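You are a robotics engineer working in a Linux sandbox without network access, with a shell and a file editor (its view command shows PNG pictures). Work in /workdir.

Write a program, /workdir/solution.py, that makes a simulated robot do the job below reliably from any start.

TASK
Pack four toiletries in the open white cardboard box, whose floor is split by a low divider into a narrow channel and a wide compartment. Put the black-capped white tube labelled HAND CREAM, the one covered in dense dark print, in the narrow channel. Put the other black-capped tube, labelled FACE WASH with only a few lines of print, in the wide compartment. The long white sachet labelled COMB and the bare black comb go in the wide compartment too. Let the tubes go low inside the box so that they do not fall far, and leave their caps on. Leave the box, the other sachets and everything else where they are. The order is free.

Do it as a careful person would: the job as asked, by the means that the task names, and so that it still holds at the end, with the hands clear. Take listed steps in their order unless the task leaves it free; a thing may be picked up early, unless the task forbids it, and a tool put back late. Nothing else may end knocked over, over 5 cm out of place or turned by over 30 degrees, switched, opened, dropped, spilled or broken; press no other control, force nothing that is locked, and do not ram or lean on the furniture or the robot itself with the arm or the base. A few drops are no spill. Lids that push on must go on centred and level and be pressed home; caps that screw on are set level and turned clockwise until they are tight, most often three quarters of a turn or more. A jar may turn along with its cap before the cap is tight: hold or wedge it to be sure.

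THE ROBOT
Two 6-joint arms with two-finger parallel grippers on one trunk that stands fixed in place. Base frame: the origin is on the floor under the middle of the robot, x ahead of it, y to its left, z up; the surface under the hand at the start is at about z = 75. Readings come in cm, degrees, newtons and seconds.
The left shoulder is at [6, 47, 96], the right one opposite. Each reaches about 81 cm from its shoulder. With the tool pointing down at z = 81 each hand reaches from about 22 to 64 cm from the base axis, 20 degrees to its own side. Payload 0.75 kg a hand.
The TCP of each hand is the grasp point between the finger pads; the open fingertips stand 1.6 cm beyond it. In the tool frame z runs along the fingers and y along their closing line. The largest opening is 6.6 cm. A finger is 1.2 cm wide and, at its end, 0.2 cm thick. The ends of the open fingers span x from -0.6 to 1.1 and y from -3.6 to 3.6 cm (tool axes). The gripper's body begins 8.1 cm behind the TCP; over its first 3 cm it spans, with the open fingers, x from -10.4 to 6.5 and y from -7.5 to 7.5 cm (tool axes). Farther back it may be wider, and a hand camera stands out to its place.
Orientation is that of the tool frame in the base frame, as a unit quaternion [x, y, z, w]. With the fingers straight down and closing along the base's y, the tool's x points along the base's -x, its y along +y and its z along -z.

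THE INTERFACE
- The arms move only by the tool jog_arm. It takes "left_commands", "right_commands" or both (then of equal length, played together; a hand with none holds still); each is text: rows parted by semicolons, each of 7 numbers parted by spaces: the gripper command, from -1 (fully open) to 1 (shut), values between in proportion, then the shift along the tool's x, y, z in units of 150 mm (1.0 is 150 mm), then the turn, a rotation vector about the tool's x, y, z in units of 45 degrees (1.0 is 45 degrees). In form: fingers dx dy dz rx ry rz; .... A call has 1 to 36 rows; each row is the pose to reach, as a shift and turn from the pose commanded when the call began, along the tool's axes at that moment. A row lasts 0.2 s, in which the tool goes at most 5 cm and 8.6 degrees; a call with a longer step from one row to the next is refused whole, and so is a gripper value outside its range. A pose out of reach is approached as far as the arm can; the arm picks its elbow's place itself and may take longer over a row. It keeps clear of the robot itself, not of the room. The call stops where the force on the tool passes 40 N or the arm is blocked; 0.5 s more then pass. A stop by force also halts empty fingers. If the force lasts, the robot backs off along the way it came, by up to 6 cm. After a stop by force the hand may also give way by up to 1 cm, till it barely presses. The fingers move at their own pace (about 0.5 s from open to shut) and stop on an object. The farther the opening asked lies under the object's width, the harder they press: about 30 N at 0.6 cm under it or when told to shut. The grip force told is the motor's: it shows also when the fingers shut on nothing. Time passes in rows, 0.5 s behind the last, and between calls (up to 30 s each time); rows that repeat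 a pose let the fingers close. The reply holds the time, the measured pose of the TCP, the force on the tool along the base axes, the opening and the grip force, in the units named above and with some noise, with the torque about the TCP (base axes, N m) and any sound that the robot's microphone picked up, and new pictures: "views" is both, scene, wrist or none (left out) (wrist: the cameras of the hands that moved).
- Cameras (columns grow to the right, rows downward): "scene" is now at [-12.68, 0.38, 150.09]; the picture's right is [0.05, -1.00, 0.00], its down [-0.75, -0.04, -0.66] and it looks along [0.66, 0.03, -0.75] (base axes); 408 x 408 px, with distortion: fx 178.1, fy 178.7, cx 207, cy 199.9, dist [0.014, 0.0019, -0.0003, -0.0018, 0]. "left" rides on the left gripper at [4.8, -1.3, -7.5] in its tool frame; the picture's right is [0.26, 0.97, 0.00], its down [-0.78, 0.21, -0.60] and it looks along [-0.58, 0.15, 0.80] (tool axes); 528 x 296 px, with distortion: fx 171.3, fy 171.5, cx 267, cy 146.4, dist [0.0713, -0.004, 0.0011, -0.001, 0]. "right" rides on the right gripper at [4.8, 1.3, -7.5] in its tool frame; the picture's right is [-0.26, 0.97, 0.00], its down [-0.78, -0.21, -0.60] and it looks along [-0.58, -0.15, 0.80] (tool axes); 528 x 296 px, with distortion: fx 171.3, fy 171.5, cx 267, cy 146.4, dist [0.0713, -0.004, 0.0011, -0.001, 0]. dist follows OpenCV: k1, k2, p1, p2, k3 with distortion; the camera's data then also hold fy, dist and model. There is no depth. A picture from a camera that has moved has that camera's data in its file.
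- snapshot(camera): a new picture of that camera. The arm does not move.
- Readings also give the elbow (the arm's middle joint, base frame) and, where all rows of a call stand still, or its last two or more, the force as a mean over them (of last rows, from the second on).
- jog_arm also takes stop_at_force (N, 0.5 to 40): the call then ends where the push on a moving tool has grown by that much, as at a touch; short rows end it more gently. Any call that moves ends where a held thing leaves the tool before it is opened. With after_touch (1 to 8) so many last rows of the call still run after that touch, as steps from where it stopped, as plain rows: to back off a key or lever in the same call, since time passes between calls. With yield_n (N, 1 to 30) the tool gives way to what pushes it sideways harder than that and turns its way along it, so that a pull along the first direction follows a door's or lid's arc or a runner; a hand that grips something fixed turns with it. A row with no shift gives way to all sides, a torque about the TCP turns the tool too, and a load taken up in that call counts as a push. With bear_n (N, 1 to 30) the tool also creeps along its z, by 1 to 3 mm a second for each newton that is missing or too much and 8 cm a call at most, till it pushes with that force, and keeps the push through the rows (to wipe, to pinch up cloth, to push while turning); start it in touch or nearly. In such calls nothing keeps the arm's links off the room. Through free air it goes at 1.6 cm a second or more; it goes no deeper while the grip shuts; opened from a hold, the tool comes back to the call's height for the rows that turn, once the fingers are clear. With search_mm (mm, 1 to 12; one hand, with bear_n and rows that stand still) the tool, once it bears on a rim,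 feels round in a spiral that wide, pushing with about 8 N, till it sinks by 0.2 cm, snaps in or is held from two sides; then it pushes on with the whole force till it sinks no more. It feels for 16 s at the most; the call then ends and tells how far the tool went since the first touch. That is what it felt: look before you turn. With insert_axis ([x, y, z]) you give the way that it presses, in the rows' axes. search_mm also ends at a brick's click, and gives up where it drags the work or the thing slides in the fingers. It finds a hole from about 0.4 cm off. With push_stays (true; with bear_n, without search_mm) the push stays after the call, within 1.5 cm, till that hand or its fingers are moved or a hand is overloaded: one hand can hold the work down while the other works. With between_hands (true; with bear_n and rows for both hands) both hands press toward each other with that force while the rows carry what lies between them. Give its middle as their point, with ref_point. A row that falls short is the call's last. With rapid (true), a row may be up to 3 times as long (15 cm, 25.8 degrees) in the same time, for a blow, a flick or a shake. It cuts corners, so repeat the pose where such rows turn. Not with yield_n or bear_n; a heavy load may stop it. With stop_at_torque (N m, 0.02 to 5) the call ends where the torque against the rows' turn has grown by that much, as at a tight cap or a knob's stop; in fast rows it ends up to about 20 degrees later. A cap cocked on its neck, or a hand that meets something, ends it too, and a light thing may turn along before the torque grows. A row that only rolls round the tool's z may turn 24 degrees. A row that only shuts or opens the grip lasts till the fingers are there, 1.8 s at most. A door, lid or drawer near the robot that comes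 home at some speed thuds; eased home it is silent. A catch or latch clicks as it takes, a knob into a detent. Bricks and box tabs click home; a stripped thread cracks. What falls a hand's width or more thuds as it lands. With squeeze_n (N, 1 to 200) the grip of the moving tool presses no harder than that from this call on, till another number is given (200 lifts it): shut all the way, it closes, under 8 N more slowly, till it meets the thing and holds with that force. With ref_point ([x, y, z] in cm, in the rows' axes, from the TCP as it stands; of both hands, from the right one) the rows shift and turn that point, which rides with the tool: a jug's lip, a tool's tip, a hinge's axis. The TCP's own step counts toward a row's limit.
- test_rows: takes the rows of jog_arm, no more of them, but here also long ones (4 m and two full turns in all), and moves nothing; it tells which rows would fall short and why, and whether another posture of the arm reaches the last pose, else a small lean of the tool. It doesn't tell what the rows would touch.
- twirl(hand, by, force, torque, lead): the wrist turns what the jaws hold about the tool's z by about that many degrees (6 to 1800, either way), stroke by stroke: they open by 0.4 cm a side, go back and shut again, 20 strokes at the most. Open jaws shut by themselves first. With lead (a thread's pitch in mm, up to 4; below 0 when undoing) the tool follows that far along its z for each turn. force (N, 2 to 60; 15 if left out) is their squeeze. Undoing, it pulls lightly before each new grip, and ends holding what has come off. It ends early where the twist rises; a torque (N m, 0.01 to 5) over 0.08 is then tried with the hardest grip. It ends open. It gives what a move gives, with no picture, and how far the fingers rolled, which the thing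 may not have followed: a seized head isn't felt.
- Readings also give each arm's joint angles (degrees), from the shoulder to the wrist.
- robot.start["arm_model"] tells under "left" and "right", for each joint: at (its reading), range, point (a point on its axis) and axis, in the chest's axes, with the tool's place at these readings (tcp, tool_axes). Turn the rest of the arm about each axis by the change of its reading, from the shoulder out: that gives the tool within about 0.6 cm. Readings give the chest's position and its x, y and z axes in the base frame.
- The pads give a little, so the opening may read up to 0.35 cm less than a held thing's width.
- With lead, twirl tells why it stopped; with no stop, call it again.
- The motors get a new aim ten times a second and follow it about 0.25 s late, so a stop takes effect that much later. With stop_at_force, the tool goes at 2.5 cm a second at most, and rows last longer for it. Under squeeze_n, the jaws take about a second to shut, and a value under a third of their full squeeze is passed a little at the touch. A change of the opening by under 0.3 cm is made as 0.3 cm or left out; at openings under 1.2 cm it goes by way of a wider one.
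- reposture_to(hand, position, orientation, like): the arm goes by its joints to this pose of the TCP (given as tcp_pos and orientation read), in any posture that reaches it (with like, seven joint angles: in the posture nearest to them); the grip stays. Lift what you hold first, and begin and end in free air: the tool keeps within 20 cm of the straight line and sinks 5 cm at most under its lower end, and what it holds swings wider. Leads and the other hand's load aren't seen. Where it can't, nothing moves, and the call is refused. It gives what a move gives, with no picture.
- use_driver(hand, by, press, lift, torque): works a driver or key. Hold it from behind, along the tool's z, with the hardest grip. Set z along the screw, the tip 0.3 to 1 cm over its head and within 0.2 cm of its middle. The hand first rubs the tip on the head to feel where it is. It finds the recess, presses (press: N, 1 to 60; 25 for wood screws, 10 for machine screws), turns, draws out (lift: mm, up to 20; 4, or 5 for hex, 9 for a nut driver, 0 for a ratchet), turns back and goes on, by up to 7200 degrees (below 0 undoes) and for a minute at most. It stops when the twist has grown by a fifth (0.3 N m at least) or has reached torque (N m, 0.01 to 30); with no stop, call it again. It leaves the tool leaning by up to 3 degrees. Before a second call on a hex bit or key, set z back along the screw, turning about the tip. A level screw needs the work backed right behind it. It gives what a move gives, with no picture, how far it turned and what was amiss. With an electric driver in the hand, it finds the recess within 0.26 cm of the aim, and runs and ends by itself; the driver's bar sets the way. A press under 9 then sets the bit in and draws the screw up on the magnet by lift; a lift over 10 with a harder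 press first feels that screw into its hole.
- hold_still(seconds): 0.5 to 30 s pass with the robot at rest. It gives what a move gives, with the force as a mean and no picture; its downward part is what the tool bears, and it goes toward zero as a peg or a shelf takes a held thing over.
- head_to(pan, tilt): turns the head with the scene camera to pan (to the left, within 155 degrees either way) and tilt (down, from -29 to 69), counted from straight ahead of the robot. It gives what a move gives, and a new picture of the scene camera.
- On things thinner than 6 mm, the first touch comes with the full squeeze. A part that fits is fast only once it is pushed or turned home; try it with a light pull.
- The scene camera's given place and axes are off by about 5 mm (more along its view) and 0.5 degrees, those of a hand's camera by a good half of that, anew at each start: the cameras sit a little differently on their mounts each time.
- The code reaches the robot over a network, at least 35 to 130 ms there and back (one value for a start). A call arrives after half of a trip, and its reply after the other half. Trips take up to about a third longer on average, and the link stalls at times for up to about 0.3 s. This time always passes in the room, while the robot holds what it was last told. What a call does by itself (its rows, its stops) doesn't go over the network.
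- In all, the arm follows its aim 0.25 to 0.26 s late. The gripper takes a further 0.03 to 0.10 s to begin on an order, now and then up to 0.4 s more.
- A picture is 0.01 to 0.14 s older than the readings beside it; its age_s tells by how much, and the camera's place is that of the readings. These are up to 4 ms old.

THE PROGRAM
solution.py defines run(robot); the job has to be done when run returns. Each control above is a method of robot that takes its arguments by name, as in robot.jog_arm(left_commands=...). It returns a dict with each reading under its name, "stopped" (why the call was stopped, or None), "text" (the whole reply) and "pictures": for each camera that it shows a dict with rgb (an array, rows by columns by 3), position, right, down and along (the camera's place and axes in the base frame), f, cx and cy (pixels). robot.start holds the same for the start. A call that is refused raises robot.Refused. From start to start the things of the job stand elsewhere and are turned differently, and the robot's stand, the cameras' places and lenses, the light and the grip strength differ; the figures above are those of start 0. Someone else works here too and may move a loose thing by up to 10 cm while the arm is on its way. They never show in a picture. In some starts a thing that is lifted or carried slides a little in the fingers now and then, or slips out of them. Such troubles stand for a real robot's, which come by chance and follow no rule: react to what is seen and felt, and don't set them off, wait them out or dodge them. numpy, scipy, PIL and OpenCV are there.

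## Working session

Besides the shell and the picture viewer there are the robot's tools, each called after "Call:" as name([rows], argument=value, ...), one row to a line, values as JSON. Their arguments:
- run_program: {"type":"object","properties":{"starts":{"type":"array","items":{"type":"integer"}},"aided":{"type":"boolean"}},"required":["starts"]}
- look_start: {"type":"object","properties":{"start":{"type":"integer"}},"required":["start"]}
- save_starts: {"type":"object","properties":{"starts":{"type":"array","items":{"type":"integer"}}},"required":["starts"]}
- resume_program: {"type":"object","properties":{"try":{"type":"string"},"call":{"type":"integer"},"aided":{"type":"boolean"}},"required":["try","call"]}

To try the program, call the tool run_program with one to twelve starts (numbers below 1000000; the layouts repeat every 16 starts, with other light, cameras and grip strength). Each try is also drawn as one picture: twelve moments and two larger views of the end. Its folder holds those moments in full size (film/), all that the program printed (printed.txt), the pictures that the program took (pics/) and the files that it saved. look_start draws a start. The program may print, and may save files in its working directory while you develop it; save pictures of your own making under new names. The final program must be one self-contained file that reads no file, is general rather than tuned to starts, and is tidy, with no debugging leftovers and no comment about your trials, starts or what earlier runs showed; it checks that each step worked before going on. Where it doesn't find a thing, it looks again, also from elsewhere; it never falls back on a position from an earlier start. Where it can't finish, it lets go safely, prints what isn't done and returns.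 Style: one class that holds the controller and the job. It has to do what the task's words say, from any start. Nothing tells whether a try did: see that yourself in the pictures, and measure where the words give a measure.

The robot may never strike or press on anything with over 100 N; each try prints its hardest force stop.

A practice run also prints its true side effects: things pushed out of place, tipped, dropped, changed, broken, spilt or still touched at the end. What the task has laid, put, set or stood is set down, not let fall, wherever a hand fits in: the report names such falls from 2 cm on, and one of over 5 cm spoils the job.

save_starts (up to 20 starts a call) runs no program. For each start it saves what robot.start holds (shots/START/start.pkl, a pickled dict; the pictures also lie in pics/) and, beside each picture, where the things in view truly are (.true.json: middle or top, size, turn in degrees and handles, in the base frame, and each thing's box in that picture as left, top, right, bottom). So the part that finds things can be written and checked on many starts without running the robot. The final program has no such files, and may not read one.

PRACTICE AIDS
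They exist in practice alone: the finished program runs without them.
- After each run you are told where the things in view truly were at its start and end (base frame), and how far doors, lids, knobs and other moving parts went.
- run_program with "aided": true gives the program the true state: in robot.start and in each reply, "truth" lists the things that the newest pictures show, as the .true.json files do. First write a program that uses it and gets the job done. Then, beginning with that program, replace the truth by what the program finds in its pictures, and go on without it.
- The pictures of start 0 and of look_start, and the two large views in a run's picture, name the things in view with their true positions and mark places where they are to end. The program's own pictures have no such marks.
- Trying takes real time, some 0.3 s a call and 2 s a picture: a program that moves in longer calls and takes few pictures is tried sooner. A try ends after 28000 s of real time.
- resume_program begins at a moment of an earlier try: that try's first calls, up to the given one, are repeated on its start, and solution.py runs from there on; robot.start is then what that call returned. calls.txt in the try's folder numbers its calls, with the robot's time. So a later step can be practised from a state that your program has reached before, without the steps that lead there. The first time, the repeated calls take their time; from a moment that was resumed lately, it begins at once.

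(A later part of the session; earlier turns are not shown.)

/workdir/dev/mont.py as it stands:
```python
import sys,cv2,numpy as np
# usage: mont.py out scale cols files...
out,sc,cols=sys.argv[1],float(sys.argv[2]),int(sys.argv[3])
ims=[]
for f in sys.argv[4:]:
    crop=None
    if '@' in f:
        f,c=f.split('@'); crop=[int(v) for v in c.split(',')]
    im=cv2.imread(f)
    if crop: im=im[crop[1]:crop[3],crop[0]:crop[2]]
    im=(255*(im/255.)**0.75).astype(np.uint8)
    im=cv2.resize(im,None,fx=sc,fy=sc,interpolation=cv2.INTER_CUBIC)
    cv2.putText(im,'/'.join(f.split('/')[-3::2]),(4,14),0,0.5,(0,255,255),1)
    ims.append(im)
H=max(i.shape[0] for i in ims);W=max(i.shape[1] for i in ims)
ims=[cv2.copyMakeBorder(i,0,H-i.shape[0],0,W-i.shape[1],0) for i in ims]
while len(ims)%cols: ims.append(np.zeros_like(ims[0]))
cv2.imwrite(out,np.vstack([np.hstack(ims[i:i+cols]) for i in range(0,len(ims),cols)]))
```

```bash
cd /workdir; python3 -c "
import pickle
log=pickle.load(open('runs/002_start0/log.pkl','rb'))
for e in log[4:5]:
    print(e[-1]['text']); print([k for k in e[-1]]); print(e[-1].get('truth'))
log=pickle.load(open('runs/003_start8/log.pkl','rb'))
for e in log[1:26]:
    r=e[-1]; print(e[0],r.get('time_s'),r.get('left_finger_gap'),r.get('left_grasp_force'),r.get('left_tcp_pos'),r.get('left_force'), len(r))
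print(log[3][-1]['text']);print(log[4][-1]['text'])
print(log[31][-1]['text'])
"; P=runs/003_start8/pics;  python3 dev/mont.py pics/m.png 1.8 2 $P/004_left.png $P/005_right.png $P/013_left.png $P/014_right.png $P/022_left.png $P/023_right.png
```

```text
time_s: 7.6
left_tcp_pos: [51.15, 17.07, 103.02]
left_orientation: [-0.002, 1.0, -0.002, -0.002]
left_force: [-9.8, 5.3, -3.3]
left_ft_torque: [-0.11, -0.04, 0.0]
left_finger_gap: 6.61
left_grasp_force: 0.1
left_joint angles: [33.4, 50.5, 0.0, 14.9, 0.3, 114.8, 33.7]
left_elbow: [28.52, 32.21, 110.5]
left hand out of reach, approached as far as the arm can: row 3 (row 3: the arm is stretched; short by 0.5 cm and 0.0 degrees)
right_tcp_pos: [30.24, -42.01, 109.8]
right_orientation: [0.0, 1.0, 0.006, -0.004]
right_force: [11.6, 4.2, 5.5]
right_ft_torque: [-0.01, -0.38, -0.04]
right_finger_gap: 6.61
right_grasp_force: 0.1
right_joint angles: [11.0, -20.4, 0.0, 103.6, 0.8, 97.3, 11.1]
right_elbow: [1.19, -47.88, 126.19]
left joints allow a turn about the tool's z of: [200.0, -140.0]
chest position: [0.01, -0.0, 96.0]
chest axes: [[1.0, 0.0, 0.0], [0.0, 1.0, 0.0], [0.0, 0.0, 1.0]]
head pan, tilt: [5.0, 45.0]
['stopped', 'text', 'time_s', 'left_tcp_pos', 'left_orientation', 'left_force', 'left_ft_torque', 'left_finger_gap', 'left_grasp_force', 'left_joint angles', 'left_elbow', 'left hand out of reach, approached as far as the arm can', 'right_tcp_pos', 'right_orientation', 'right_force', 'right_ft_torque', 'right_finger_gap', 'right_grasp_force', 'right_joint angles', 'right_elbow', "left joints allow a turn about the tool's z of", 'chest position', 'chest axes', 'head pan, tilt', 'truth', 'pictures']
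[{'name': 'hand cream tube', 'centre': [27.0, 20.0, 75.9], 'size': [3.9, 2.3, 10.1], 'yaw': -90.0, 'tilt': 86, 'foot_top_z': [74.4, 77.4]}, {'name': 'narrow box compartment', 'top': [56.7, 14.9, 75.3], 'size': [3.5, 22.2], 'yaw': -93.0}, {'name': 'face wash tube', 'centre': [37.0, 9.1, 75.9], 'size': [3.9, 2.3, 10.1], 'yaw': -92.0, 'tilt': 86, 'foot_top_z': [74.4, 77.4]}, {'name': 'wide box compartment', 'top': [56.1, 1.8, 75.3], 'size': [14.4, 22.2], 'yaw': -93.0}, {'name': 'comb sachet', 'centre': [32.0, -2.0, 75.5], 'size': [5.6, 16.0, 1.0], 'yaw': 0.0, 'tilt': 0, 'foot_top_z': [75.0, 75.9]}, {'name': 'comb', 'centre': [36.9, -24.6, 75.2], 'size': [2.6, 18.2, 0.4], 'yaw': -7.0, 'tilt': 0, 'foot_top_z': [75.0, 75.4]}, {'name': 'white box', 'centre': [56.2, 5.0, 82.5], 'size': [31.4, 23.4, 15.0], 'yaw': -93.0, 'tilt': 0, 'foot_top_z': [75.0, 90.0]}, {'name': 'tube cap', 'centre': [42.2, 8.9, 76.3], 'size': [2.4, 2.4, 1.8], 'yaw': -92.0, 'tilt': 86, 'foot_top_z': [75.0, 77.5]}, {'name': 'thick USB cable', 'centre': [67.0, 26.6, 75.9], 'corners': [[79.1, 15.5, 78.0], [58.8, 41.8, 75.2], [54.3, 39.0, 75.2], [72.0, 9.2, 75.3]], 'top_z': 78.9}, {'name': 'battery charger plug', 'centre': [73.9, 24.9, 75.5], 'size': [1.1, 1.1, 2.8], 'yaw': 100.0, 'tilt': 90, 'foot_top_z': [75.0, 76.1]}, {'name': 'battery charger', 'centre': [79.3, 21.9, 76.5], 'size': [5.0, 3.0, 10.0], 'yaw': 178.0, 'tilt': 90, 'foot_top_z': [75.0, 78.0]}, {'name': 'battery charger cord', 'centre': [77.1, 30.2, 76.1], 'corners': [[81.5, 34.4, 75.1], [74.9, 35.5, 75.1], [71.7, 29.2, 75.2], [78.1, 25.5, 79.6]], 'top_z': 79.8}, {'name': 'tube cap', 'centre': [21.8, 20.0, 76.3], 'size': [2.4, 2.4, 1.8], 'yaw': -90.0, 'tilt': 86, 'foot_top_z': [75.0, 77.5]}, {'name': 'bluish dental kit sachet', 'centre': [82.2, 3.8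, 78.9], 'size': [5.8, 18.5, 1.6], 'yaw': -38.0, 'tilt': 21, 'foot_top_z': [76.3, 81.5]}, {'name': 'battery pack', 'centre': [81.8, 5.8, 76.4], 'size': [6.4, 10.0, 2.8], 'yaw': -46.0, 'tilt': 0, 'foot_top_z': [75.0, 77.8]}]
jog_arm 3.2 6.59 0.0 [30.28, 41.84, 109.86] [12.4, -2.9, 6.7] 26
jog_arm 4.0 6.59 0.2 [30.28, 41.94, 109.83] [11.4, -4.1, 5.8] 28
hold_still 5.2 6.59 0.1 [30.28, 41.94, 109.83] [12.0, -4.0, 6.9] 26
snapshot None None None None None 5
snapshot None None None None None 5
jog_arm 6.4 5.0 0.1 [30.28, 41.97, 109.82] [12.0, -3.4, 7.6] 28
hold_still 7.6 5.0 0.3 [30.28, 41.97, 109.82] [12.6, -4.7, 7.4] 26
snapshot None None None None None 5
snapshot None None None None None 5
jog_arm 8.9 3.3 0.1 [30.28, 41.97, 109.82] [11.5, -1.8, 6.7] 28
hold_still 10.1 3.3 0.0 [30.28, 41.97, 109.82] [11.3, -3.2, 5.8] 26
snapshot None None None None None 5
snapshot None None None None None 5
jog_arm 11.3 1.7 0.1 [30.28, 41.97, 109.82] [11.4, -2.0, 6.4] 28
hold_still 12.5 1.7 0.1 [30.28, 41.97, 109.82] [11.6, -1.8, 5.5] 26
snapshot None None None None None 5
snapshot None None None None None 5
jog_arm 13.7 0.0 24.4 [30.28, 41.97, 109.82] [10.7, -2.5, 6.7] 28
hold_still 14.9 0.0 23.8 [30.28, 41.97, 109.82] [10.9, -2.4, 6.4] 26
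snapshot None None None None None 5
snapshot None None None None None 5
jog_arm 16.8 6.59 0.1 [30.28, 41.97, 109.82] [10.9, -2.2, 6.9] 28
hold_still 17.9 6.59 0.1 [30.28, 41.97, 109.82] [11.3, -2.6, 6.5] 26
snapshot None None None None None 5
snapshot None None None None None 5
time_s: 5.2
left_tcp_pos: [30.28, 41.94, 109.83]
left_orientation: [0.0, 1.0, -0.003, -0.003]
left_force: [12.0, -4.0, 6.9]
left_mean force: [12.68, -3.9, 7.43]
left_ft_torque: [0.05, -0.3, 0.04]
left_finger_gap: 6.59
left_grasp_force: 0.1
left_joint angles: [11.5, -20.4, 0.0, 103.5, 0.4, 97.2, 11.5]
left_elbow: [1.19, 47.99, 126.2]
right_tcp_pos: [30.22, -42.2, 109.48]
right_orientation: [0.001, 1.0, 0.007, -0.005]
right_force: [10.6, 4.5, 4.8]
right_mean force: [11.66, 3.9, 5.01]
right_ft_torque: [-0.05, -0.37, -0.09]
right_finger_gap: 6.59
right_grasp_force: 0.1
right_joint angles: [10.5, -20.6, 0.0, 104.3, 0.9, 96.8, 10.7]
right_elbow: [1.09, -47.9, 126.19]
chest position: [0.01, 0.01, 96.0]
chest axes: [[1.0, 0.0, 0.0], [0.0, 1.0, 0.0], [0.0, 0.0, 1.0]]
head pan, tilt: [10.9, 48.1]
taken
time_s: 29.8
left_tcp_pos: [13.65, -4.84, 137.92]
left_orientation: [-0.497, 0.506, -0.502, -0.495]
left_force: [-1.3, 8.1, -7.0]
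left_ft_torque: [-0.06, 0.06, -0.06]
left_finger_gap: 6.59
left_grasp_force: 0.0
left_joint angles: [76.5, -1.3, 0.0, 67.9, 31.0, 27.2, 150.8]
left_elbow: [7.2, 41.89, 126.09]
right_tcp_pos: [30.22, -42.2, 109.53]
right_orientation: [0.001, 1.0, 0.007, -0.003]
right_force: [-1.5, 0.4, -0.6]
right_ft_torque: [0.03, -0.22, -0.01]
right_finger_gap: 6.59
right_grasp_force: 0.1
right_joint angles: [10.5, -20.7, 0.0, 104.3, 0.9, 96.7, 10.7]
right_elbow: [1.09, -47.9, 126.19]
left joints allow a turn about the tool's z of: [320.0, -20.0]
chest position: [0.01, 0.01, 96.0]
chest axes: [[1.0, 0.0, 0.0], [0.0, 1.0, 0.0], [0.0, 0.0, 1.0]]
head pan, tilt: [0.0, 24.0]
```

View /workdir/pics/m.png

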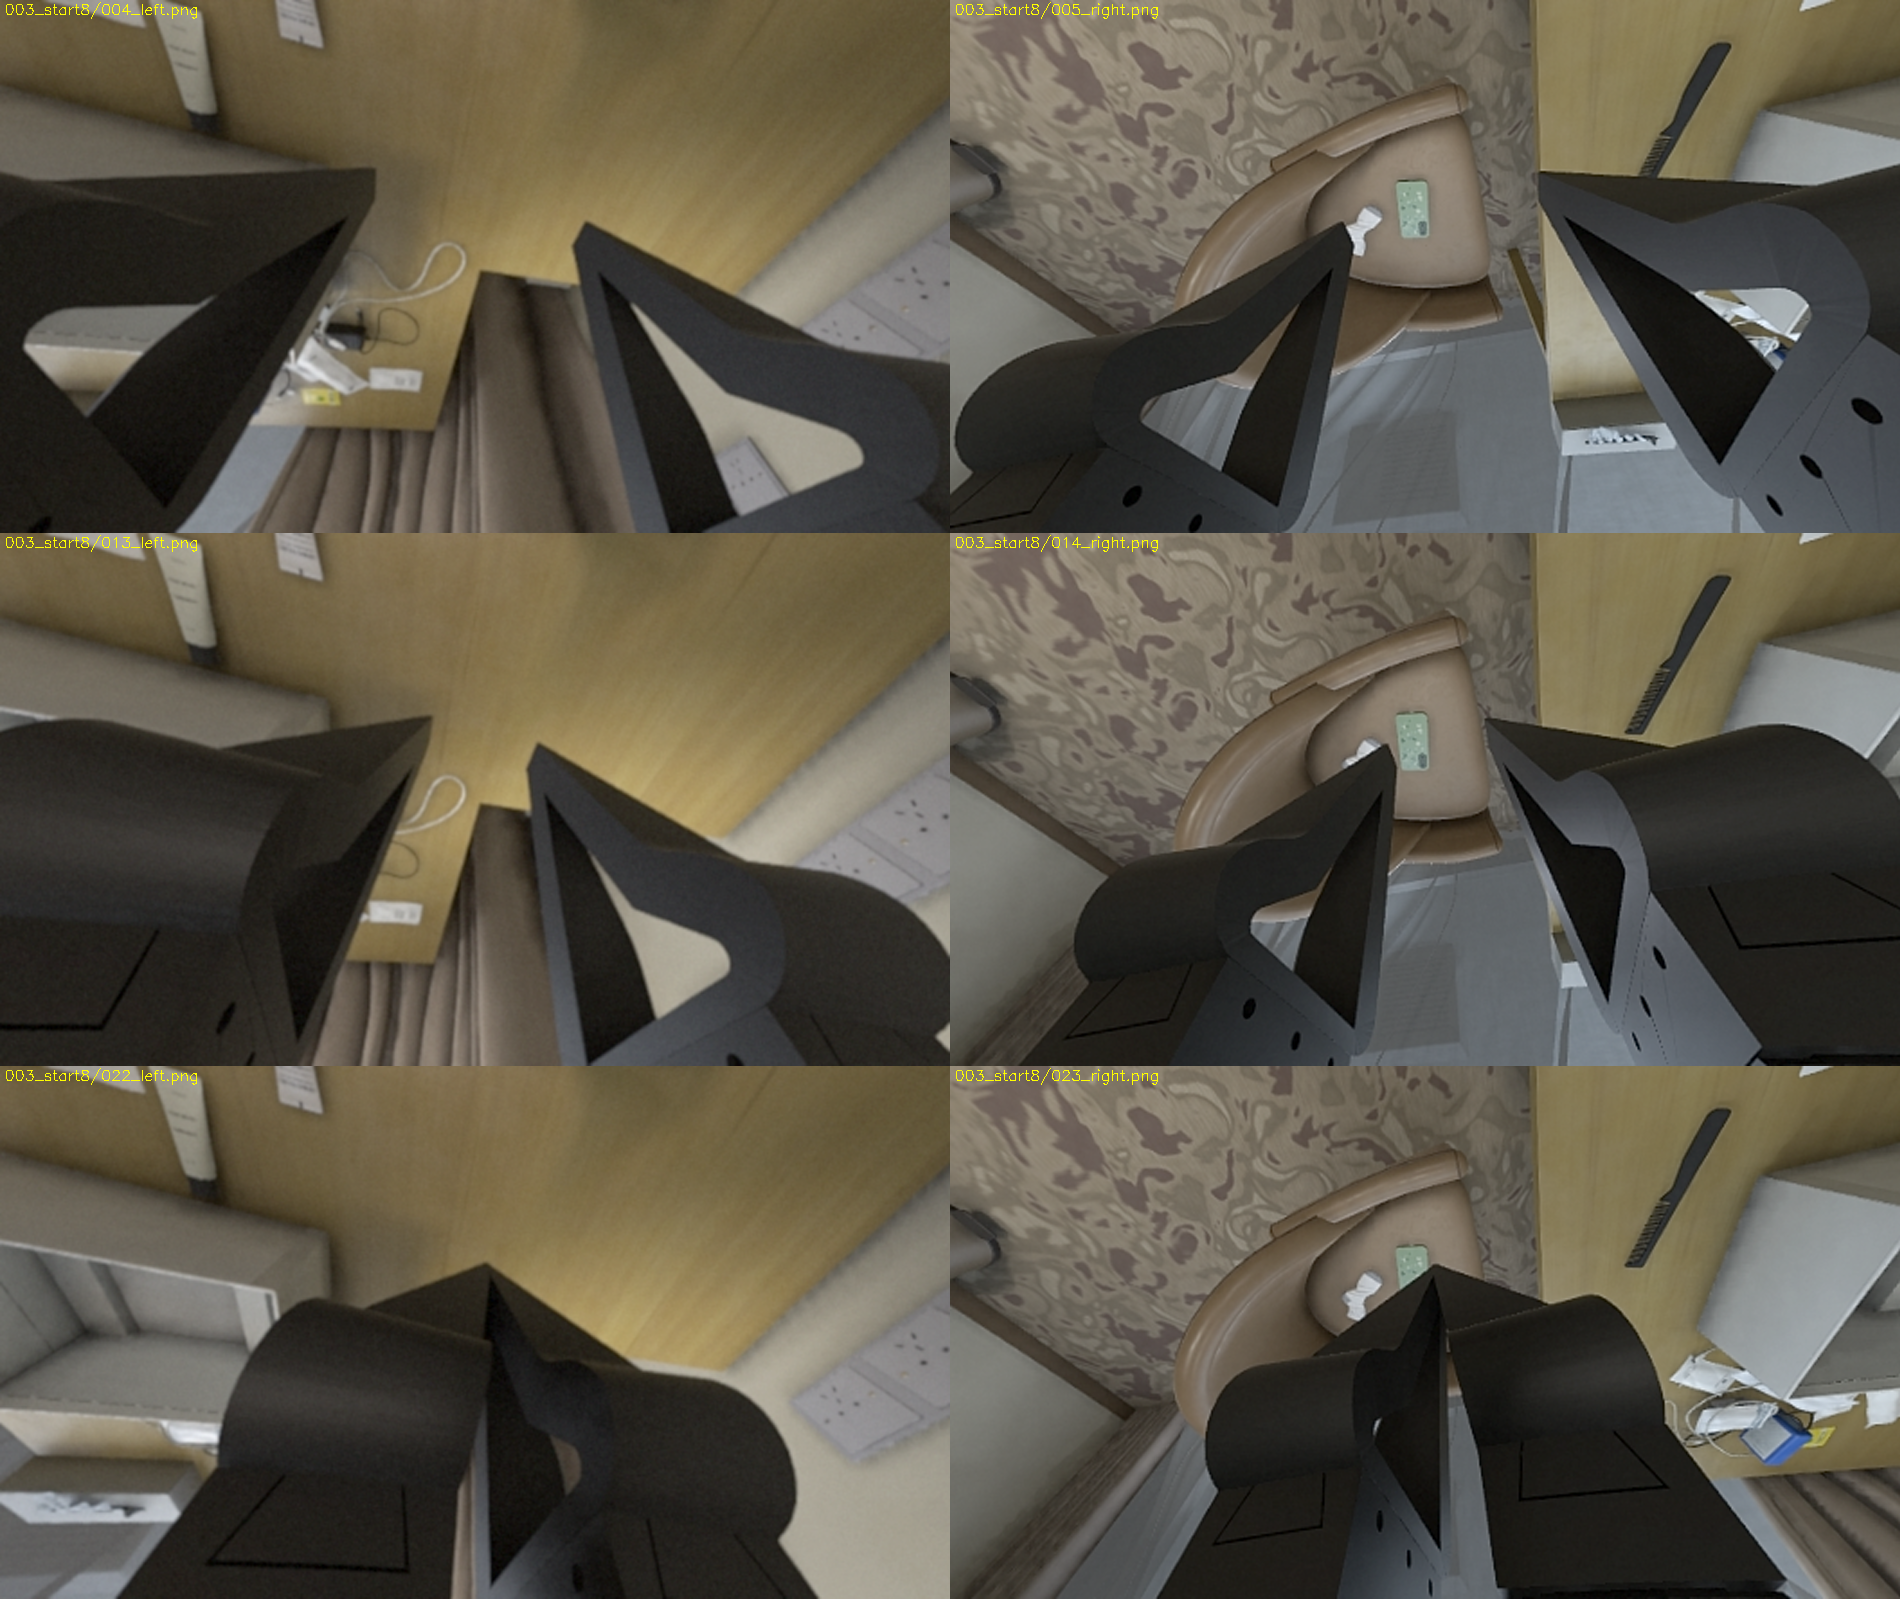

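```bash
cd /workdir; cat > dev/base.py <<'EOF'
import numpy as np, pickle, cv2
from scipy.spatial.transform import Rotation as Rot

DOWN = np.diag([-1.,1,-1])
def rz(a): return Rot.from_euler('z',a,degrees=True).as_matrix()
def rx(a): return Rot.from_euler('x',a,degrees=True).as_matrix()
def ry(a): return Rot.from_euler('y',a,degrees=True).as_matrix()
def rv(v): return Rot.from_rotvec(np.asarray(v,float),degrees=True).as_matrix()
def ik(h,p,R):
    s=1 if h=='left' else -1
    w=np.asarray(p)-19.98*R[:,2]-[6,47*s,96]
    d=np.linalg.norm(w); phi=np.degrees(np.arctan2(w[1],w[0]))
    a,b=30.585,30.
    if d>60.4: return None
    el=np.degrees(np.arctan2(w[2],np.hypot(w[0],w[1])))
    A=np.degrees(np.arccos((a*a+d*d-b*b)/(2*a*d))); E=np.degrees(np.arccos((a*a+b*b-d*d)/(2*a*b)))
    q2=90-11.227-el-A; q4=11.227+180-E
    M=(rz(phi)@ry(q2+q4-90)).T@R@np.array([[0,0,-1],[0,1,0],[1,0,0.]])
    q5,q6,q7=Rot.from_matrix(M).as_euler('XYX',degrees=True)
    return np.array([-s*phi,q2,0,q4,-s*q5,q6,-s*q7])
def ok(h,p,R):
    q=ik(h,p,R)
    return q is not None and q[3]>20 and q[1]<68 and abs(q[4])<100 and q[5]<123 and abs(q[6])<172

class Ctl:
    def __init__(s, robot):
        s.r=robot; s.last=robot.start; s.log=[('start',robot.start)]
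        s.cmd={h:s.pose(h) for h in ('left','right')}
        s.grip={'left':-1,'right':-1}
    def pose(s,h):
        return np.array(s.last[h+'_tcp_pos'],float), Rot.from_quat(s.last[h+'_orientation']).as_matrix()
    def call(s,name,**k):
        r=getattr(s.r,name)(**k); s.last={**s.last,**r}; s.log.append((name,k,{**s.last,'cmd':dict(s.cmd)})); return s.last
    def rows(s,h,p,R,n,g):
        p0,R0=s.cmd[h]
        d=R0.T@(np.asarray(p,float)-p0); w=Rot.from_matrix(R0.T@R).as_rotvec(degrees=True)
        return ';'.join(' '.join('%.5f'%v for v in [g,*(d*i/n/15),*(w*i/n/45)]) for i in range(1,n+1))
    def move(s,goals,step=3.0,**k):
        n=1
        for h,(p,R) in goals.items():
            p0,R0=s.cmd[h]
            n=max(n,int(np.ceil(np.linalg.norm(np.asarray(p)-p0)/step)),int(np.ceil(np.degrees(Rot.from_matrix(R0.T@R).magnitude())/7)))
        a={h+'_commands':s.rows(h,p,R,n,s.grip[h]) for h,(p,R) in goals.items()}
        for h,(p,R) in goals.items(): s.cmd[h]=(np.asarray(p,float),R)
        r=s.call('jog_arm',**a,**k)
        for h,(p,R) in goals.items():
            pm,Rm=s.pose(h)
            print(h,'goal',np.round(p,2),'err',np.round(pm-p,2),'rot',np.round(Rot.from_matrix(Rm@R.T).as_rotvec(degrees=True),1),'F',r[h+'_force'],'q',r[h+'_joint angles'],'gap',r[h+'_finger_gap'],r['stopped'],'OUT' if 'out of reach' in r['text'] else '')
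        return r
    def save(s): pickle.dump(s.log,open('log.pkl','wb'))
EOF
python3 -c "
import sys; sys.path.insert(0,'dev')
from base import *
log=pickle.load(open('runs/002_start0/log.pkl','rb'))
for e in (log[0],log[7],log[-1]):
  r=e[-1]
  for h in ('left','right'): print(ik(h,r[h+'_tcp_pos'],Rot.from_quat(r[h+'_orientation']).as_matrix()).round(1),r[h+'_joint angles'])
"
cat dev/base.py > solution.py; cat >> solution.py <<'EOF'

def run(robot):
    c=Ctl(robot)
    try:
        c.move({'left':([27,45,105],DOWN),'right':([27,-45,105],DOWN)})
        r=c.call('head_to',pan=2,tilt=50)
        T={t['name']:t for t in r['truth']}
        b=np.array(T['white box']['centre']); b[2]=75
        def go(h,p,R,views='wrist',gap=None):
            if gap is not None: c.grip[h]=1-gap/3.3
            if not ok(h,p,R): print('skip',h,p); return
            c.move({h:(np.array(p,float),R)},views=views)
        hc=np.array(T['hand cream tube']['centre']); fw=np.array(T['face wash tube']['centre']); sa=np.array(T['comb sachet']['centre']); cb=np.array(T['comb']['centre'])
        go('left',hc+[2,0,14],DOWN)
        go('left',hc+[2,0,7],ry(-10)@DOWN)
        go('left',hc+[3,0,4],ry(-10)@DOWN)
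        go('left',hc+[3,0,14],ry(-10)@DOWN,'none')
        go('left',fw+[-3,0,14],ry(-25)@DOWN)
        go('left',fw+[-1,0,5],ry(-28)@DOWN)
        go('left',fw+[-5,0,16],ry(-28)@DOWN,'none')
        go('left',sa+[0,4,14],rz(-90)@ry(-25)@DOWN)
        go('left',sa+[0,2,8],rz(-90)@ry(-25)@DOWN)
        go('left',sa+[0,0.5,3.5],rz(-90)@ry(-25)@DOWN)
        go('left',sa+[0,4,24],rz(-90)@ry(-25)@DOWN,'none')
        go('left',b+[-14,10,24],ry(-30)@DOWN,gap=3)
        go('left',b+[-6,10,24],ry(-35)@DOWN)
        go('left',b+[-2,10,21],rx(15)@ry(-40)@DOWN)
        go('left',b+[-1,9,17],rx(20)@ry(-35)@DOWN)
        go('left',b+[-1,9,14],rx(15)@ry(-35)@DOWN)
        go('left',b+[-3,7,19],ry(-35)@DOWN)
        go('left',b+[-2,2,19],rz(-20)@ry(-40)@DOWN)
        go('left',b+[-1,1,14],rz(-20)@ry(-38)@DOWN)
        go('left',b+[-5,4,24],rz(-20)@ry(-40)@DOWN)
        go('left',[27,45,105],DOWN,'none')
        yaw=(T['comb']['yaw']+90+90)%180-90
        if yaw<-45: yaw+=180
        R=rz(yaw)@ry(-20)@DOWN
        go('right',cb*[1,1,0]+[-4,-3,100],R)
        go('right',cb+[0,0,17]-R[:,2]*2,R)
        if cb[0]<40 and cb[1]<-15:
            go('right',cb-R[:,2]*9,R)
            go('right',cb-R[:,2]*4,R)
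        go('right',cb*[1,1,0]+[-4,-3,100],R,'none')
        go('right',b+[-14,-14,24],rz(20)@ry(-35)@DOWN,gap=3)
        go('right',b+[-6,-8,22],rz(25)@ry(-45)@DOWN)
        go('right',b+[-1,-6,19],rz(25)@ry(-45)@DOWN)
    finally:
        c.save()
EOF
```

```text
[ 4.950e+01  4.900e+00  0.000e+00  6.830e+01 -1.000e-01  1.076e+02
  4.950e+01] [49.5, 4.9, 0.0, 68.3, -0.1, 107.6, 49.5]
[60.2 13.9  0.  67.1 -0.  99.8 60.1] [60.1, 13.9, 0.0, 67.1, 0.1, 99.8, 60.1]
[ 35.9  42.6   0.   35.9   0.3 101.8 -53.8] [35.9, 42.6, 0.0, 36.0, 0.2, 101.8, -53.8]
[ 11.  -20.5   0.  103.6   0.8  97.2  11.1] [11.0, -20.4, 0.0, 103.6, 0.8, 97.3, 11.1]
[ 15.3 -28.1   0.  110.    0.6  98.5  15.5] [15.2, -28.2, 0.0, 110.0, 0.6, 98.4, 15.4]Traceback (most recent call last):
  File "<string>", line 7, in <module>
    for h in ('left','right'): print(ik(h,r[h+'_tcp_pos'],Rot.from_quat(r[h+'_orientation']).as_matrix()).round(1),r[h+'_joint angles'])
                                     ^^^^^^^^^^^^^^^^^^^^^^^^^^^^^^^^^^^^^^^^^^^^^^^^^^^^^^^^^^^^^^^^^^^^^^^^^^
AttributeError: 'NoneType' object has no attribute 'round'
```

Call:
run_program(starts=[0,4,7,9], aided=true)

```text
start 0: the program crashed; ended at 5 s after 2 calls; force stops 0; side effects: none; picture: runs/004_start0/film.png
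truly, at the start (base frame, cm): hand cream tube middle [27.0, 20.0, 75.9], turned -90.0 degrees; narrow box compartment top [56.7, 14.9, 75.3], turned -93.0 degrees; face wash tube middle [37.0, 9.1, 75.9], turned -92.0 degrees; wide box compartment top [56.1, 1.8, 75.3], turned -93.0 degrees; comb sachet middle [32.0, -2.0, 75.5], turned 0.0 degrees; comb middle [36.9, -24.6, 75.2], turned -7.0 degrees; tube cap middle [21.8, 20.0, 76.3], turned -90.0 degrees; tube cap middle [42.2, 8.9, 76.3], turned -92.0 degrees; white box middle [56.2, 5.0, 82.5], turned -93.0 degrees
truly, at the end (base frame, cm): hand cream tube middle [27.0, 20.0, 75.9], turned -90.0 degrees; narrow box compartment top [56.7, 14.9, 75.3], turned -93.0 degrees; face wash tube middle [37.0, 9.1, 75.9], turned -92.0 degrees; wide box compartment top [56.1, 1.8, 75.3], turned -93.0 degrees; comb sachet middle [32.0, -2.0, 75.5], turned 0.0 degrees; comb middle [36.9, -24.6, 75.2], turned -7.0 degrees; tube cap middle [21.8, 20.0, 76.3], turned -90.0 degrees
left goal [ 27  45 105] err [-0.05  0.08 -0.32] rot [-0.3  0.5  0.1] F [5.7, -1.5, 2.3] q [4.8, -28.0, 0.0, 119.2, 0.5, 89.2, 4.8] gap 6.61 None 
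right goal [ 27 -45 105] err [-0.17  0.02 -0.2 ] rot [0.9 0.6 0. ] F [10.6, 3.1, 7.1] q [4.6, -28.1, 0.0, 119.0, 0.9, 89.6, 4.6] gap 6.61 None 
Traceback (most recent call last):
  File "solution.py", line 58, in run
    b=np.array(T['white box']['centre']); b[2]=75
               ~^^^^^^^^^^^^^
KeyError: 'white box'

start 4: the program crashed; ended at 5 s after 2 calls; force stops 0; side effects: none; picture: runs/004_start4/film.png
truly, at the start (base frame, cm): hand cream tube middle [27.0, 25.0, 75.9], turned -90.0 degrees; narrow box compartment top [56.7, 19.9, 75.3], turned -93.0 degrees; face wash tube middle [37.0, 14.1, 75.9], turned -92.0 degrees; comb sachet middle [32.0, 3.0, 75.5], turned 0.0 degrees; comb middle [31.6, -20.7, 75.2], turned 69.0 degrees; tube cap middle [21.8, 25.0, 76.3], turned -90.0 degrees; tube cap middle [42.2, 13.9, 76.3], turned -92.0 degrees; white box middle [56.3, 10.0, 82.5], turned -93.0 degrees
truly, at the end (base frame, cm): hand cream tube middle [27.0, 25.0, 75.9], turned -90.0 degrees; narrow box compartment top [56.7, 19.9, 75.3], turned -93.0 degrees; face wash tube middle [37.0, 14.1, 75.9], turned -92.0 degrees; comb sachet middle [32.0, 3.0, 75.5], turned 0.0 degrees; comb middle [31.6, -20.7, 75.2], turned 69.0 degrees; tube cap middle [21.8, 25.0, 76.3], turned -90.0 degrees; tube cap middle [42.2, 13.9, 76.3], turned -92.0 degrees
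left goal [ 27  45 105] err [ 0.25 -0.08 -0.11] rot [-0.3  0.7  0.1] F [11.8, -2.6, 5.8] q [5.2, -27.1, 0.0, 118.3, 0.5, 89.6, 5.2] gap 6.6 None 
right goal [ 27 -45 105] err [-0.1  -0.19 -0.03] rot [1.  0.2 0. ] F [11.2, 2.1, 5.2] q [3.9, -28.3, 0.0, 118.8, 1.0, 89.7, 3.9] gap 6.6 None 
Traceback (most recent call last):
  File "solution.py", line 58, in run
    b=np.array(T['white box']['centre']); b[2]=75
               ~^^^^^^^^^^^^^
KeyError: 'white box'

start 7: the program crashed; ended at 4 s after 2 calls; force stops 0; side effects: none; picture: runs/004_start7/film.png
truly, at the start (base frame, cm): hand cream tube middle [27.0, 20.0, 75.9], turned -90.0 degrees; face wash tube middle [37.0, 9.1, 75.9], turned -92.0 degrees; comb sachet middle [32.0, -2.0, 75.5], turned 0.0 degrees; comb middle [37.0, -18.7, 75.2], turned 59.0 degrees; tube cap middle [21.8, 20.0, 76.3], turned -90.0 degrees; tube cap middle [42.2, 8.9, 76.3], turned -92.0 degrees; white box middle [56.2, 5.0, 82.5], turned -93.0 degrees
truly, at the end (base frame, cm): hand cream tube middle [27.0, 20.0, 75.9], turned -90.0 degrees; face wash tube middle [37.0, 9.1, 75.9], turned -92.0 degrees; comb sachet middle [32.0, -2.0, 75.5], turned 0.0 degrees; comb middle [37.0, -18.7, 75.2], turned 59.0 degrees; tube cap middle [21.8, 20.0, 76.3], turned -90.0 degrees
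left goal [ 27  45 105] err [ 0.15 -0.15 -0.2 ] rot [-0.6  0.6 -0.1] F [12.0, -2.0, 8.0] q [5.3, -27.4, 0.0, 118.6, 0.6, 89.4, 5.1] gap 6.59 None 
right goal [ 27 -45 105] err [ 0.26 -0.18 -0.16] rot [0.7 0.6 0.2] F [12.4, 1.2, 6.5] q [4.2, -27.2, 0.0, 118.4, 0.7, 89.5, 4.0] gap 6.59 None 
Traceback (most recent call last):
  File "solution.py", line 58, in run
    b=np.array(T['white box']['centre']); b[2]=75
               ~^^^^^^^^^^^^^
KeyError: 'white box'

start 9: the program crashed; ended at 4 s after 2 calls; force stops 0; side effects: none; picture: runs/004_start9/film.png
truly, at the start (base frame, cm): hand cream tube middle [27.0, 15.0, 75.9], turned -90.0 degrees; face wash tube middle [37.0, 4.1, 75.9], turned -92.0 degrees; wide box compartment top [56.1, -3.2, 75.3], turned -93.0 degrees; comb sachet middle [32.0, -7.0, 75.5], turned 0.0 degrees; comb middle [39.1, -29.4, 75.2], turned 29.0 degrees; tube cap middle [21.8, 15.0, 76.3], turned -90.0 degrees; tube cap middle [42.2, 3.9, 76.3], turned -92.0 degrees; white box middle [56.2, 0.0, 82.5], turned -93.0 degrees
truly, at the end (base frame, cm): hand cream tube middle [27.0, 15.0, 75.9], turned -90.0 degrees; face wash tube middle [37.0, 4.1, 75.9], turned -92.0 degrees; comb sachet middle [32.0, -7.0, 75.5], turned 0.0 degrees; comb middle [39.1, -29.4, 75.2], turned 29.0 degrees; tube cap middle [21.8, 15.0, 76.3], turned -90.0 degrees
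left goal [ 27  45 105] err [ 0.16 -0.18 -0.2 ] rot [-0.6  0.6  0. ] F [9.5, -1.9, 6.0] q [5.3, -27.4, 0.0, 118.6, 0.6, 89.4, 5.2] gap 6.59 None 
right goal [ 27 -45 105] err [ 0.17  0.22 -0.2 ] rot [0.5 0.8 0.1] F [11.9, 1.8, 7.2] q [5.5, -27.2, 0.0, 118.4, 0.5, 89.7, 5.4] gap 6.59 None 
Traceback (most recent call last):
  File "solution.py", line 58, in run
    b=np.array(T['white box']['centre']); b[2]=75
               ~^^^^^^^^^^^^^
KeyError: 'white box'
```

```bash
cd /workdir; sed -i "s/b=np.array(T\['white box'\]\['centre'\]); b\[2\]=75/b=np.array(T['face wash tube']['centre'])+[19.25,-4.1,0]; b[2]=75/" solution.py; cp solution.py dev/collect1.py
```

```text
(no output)
```

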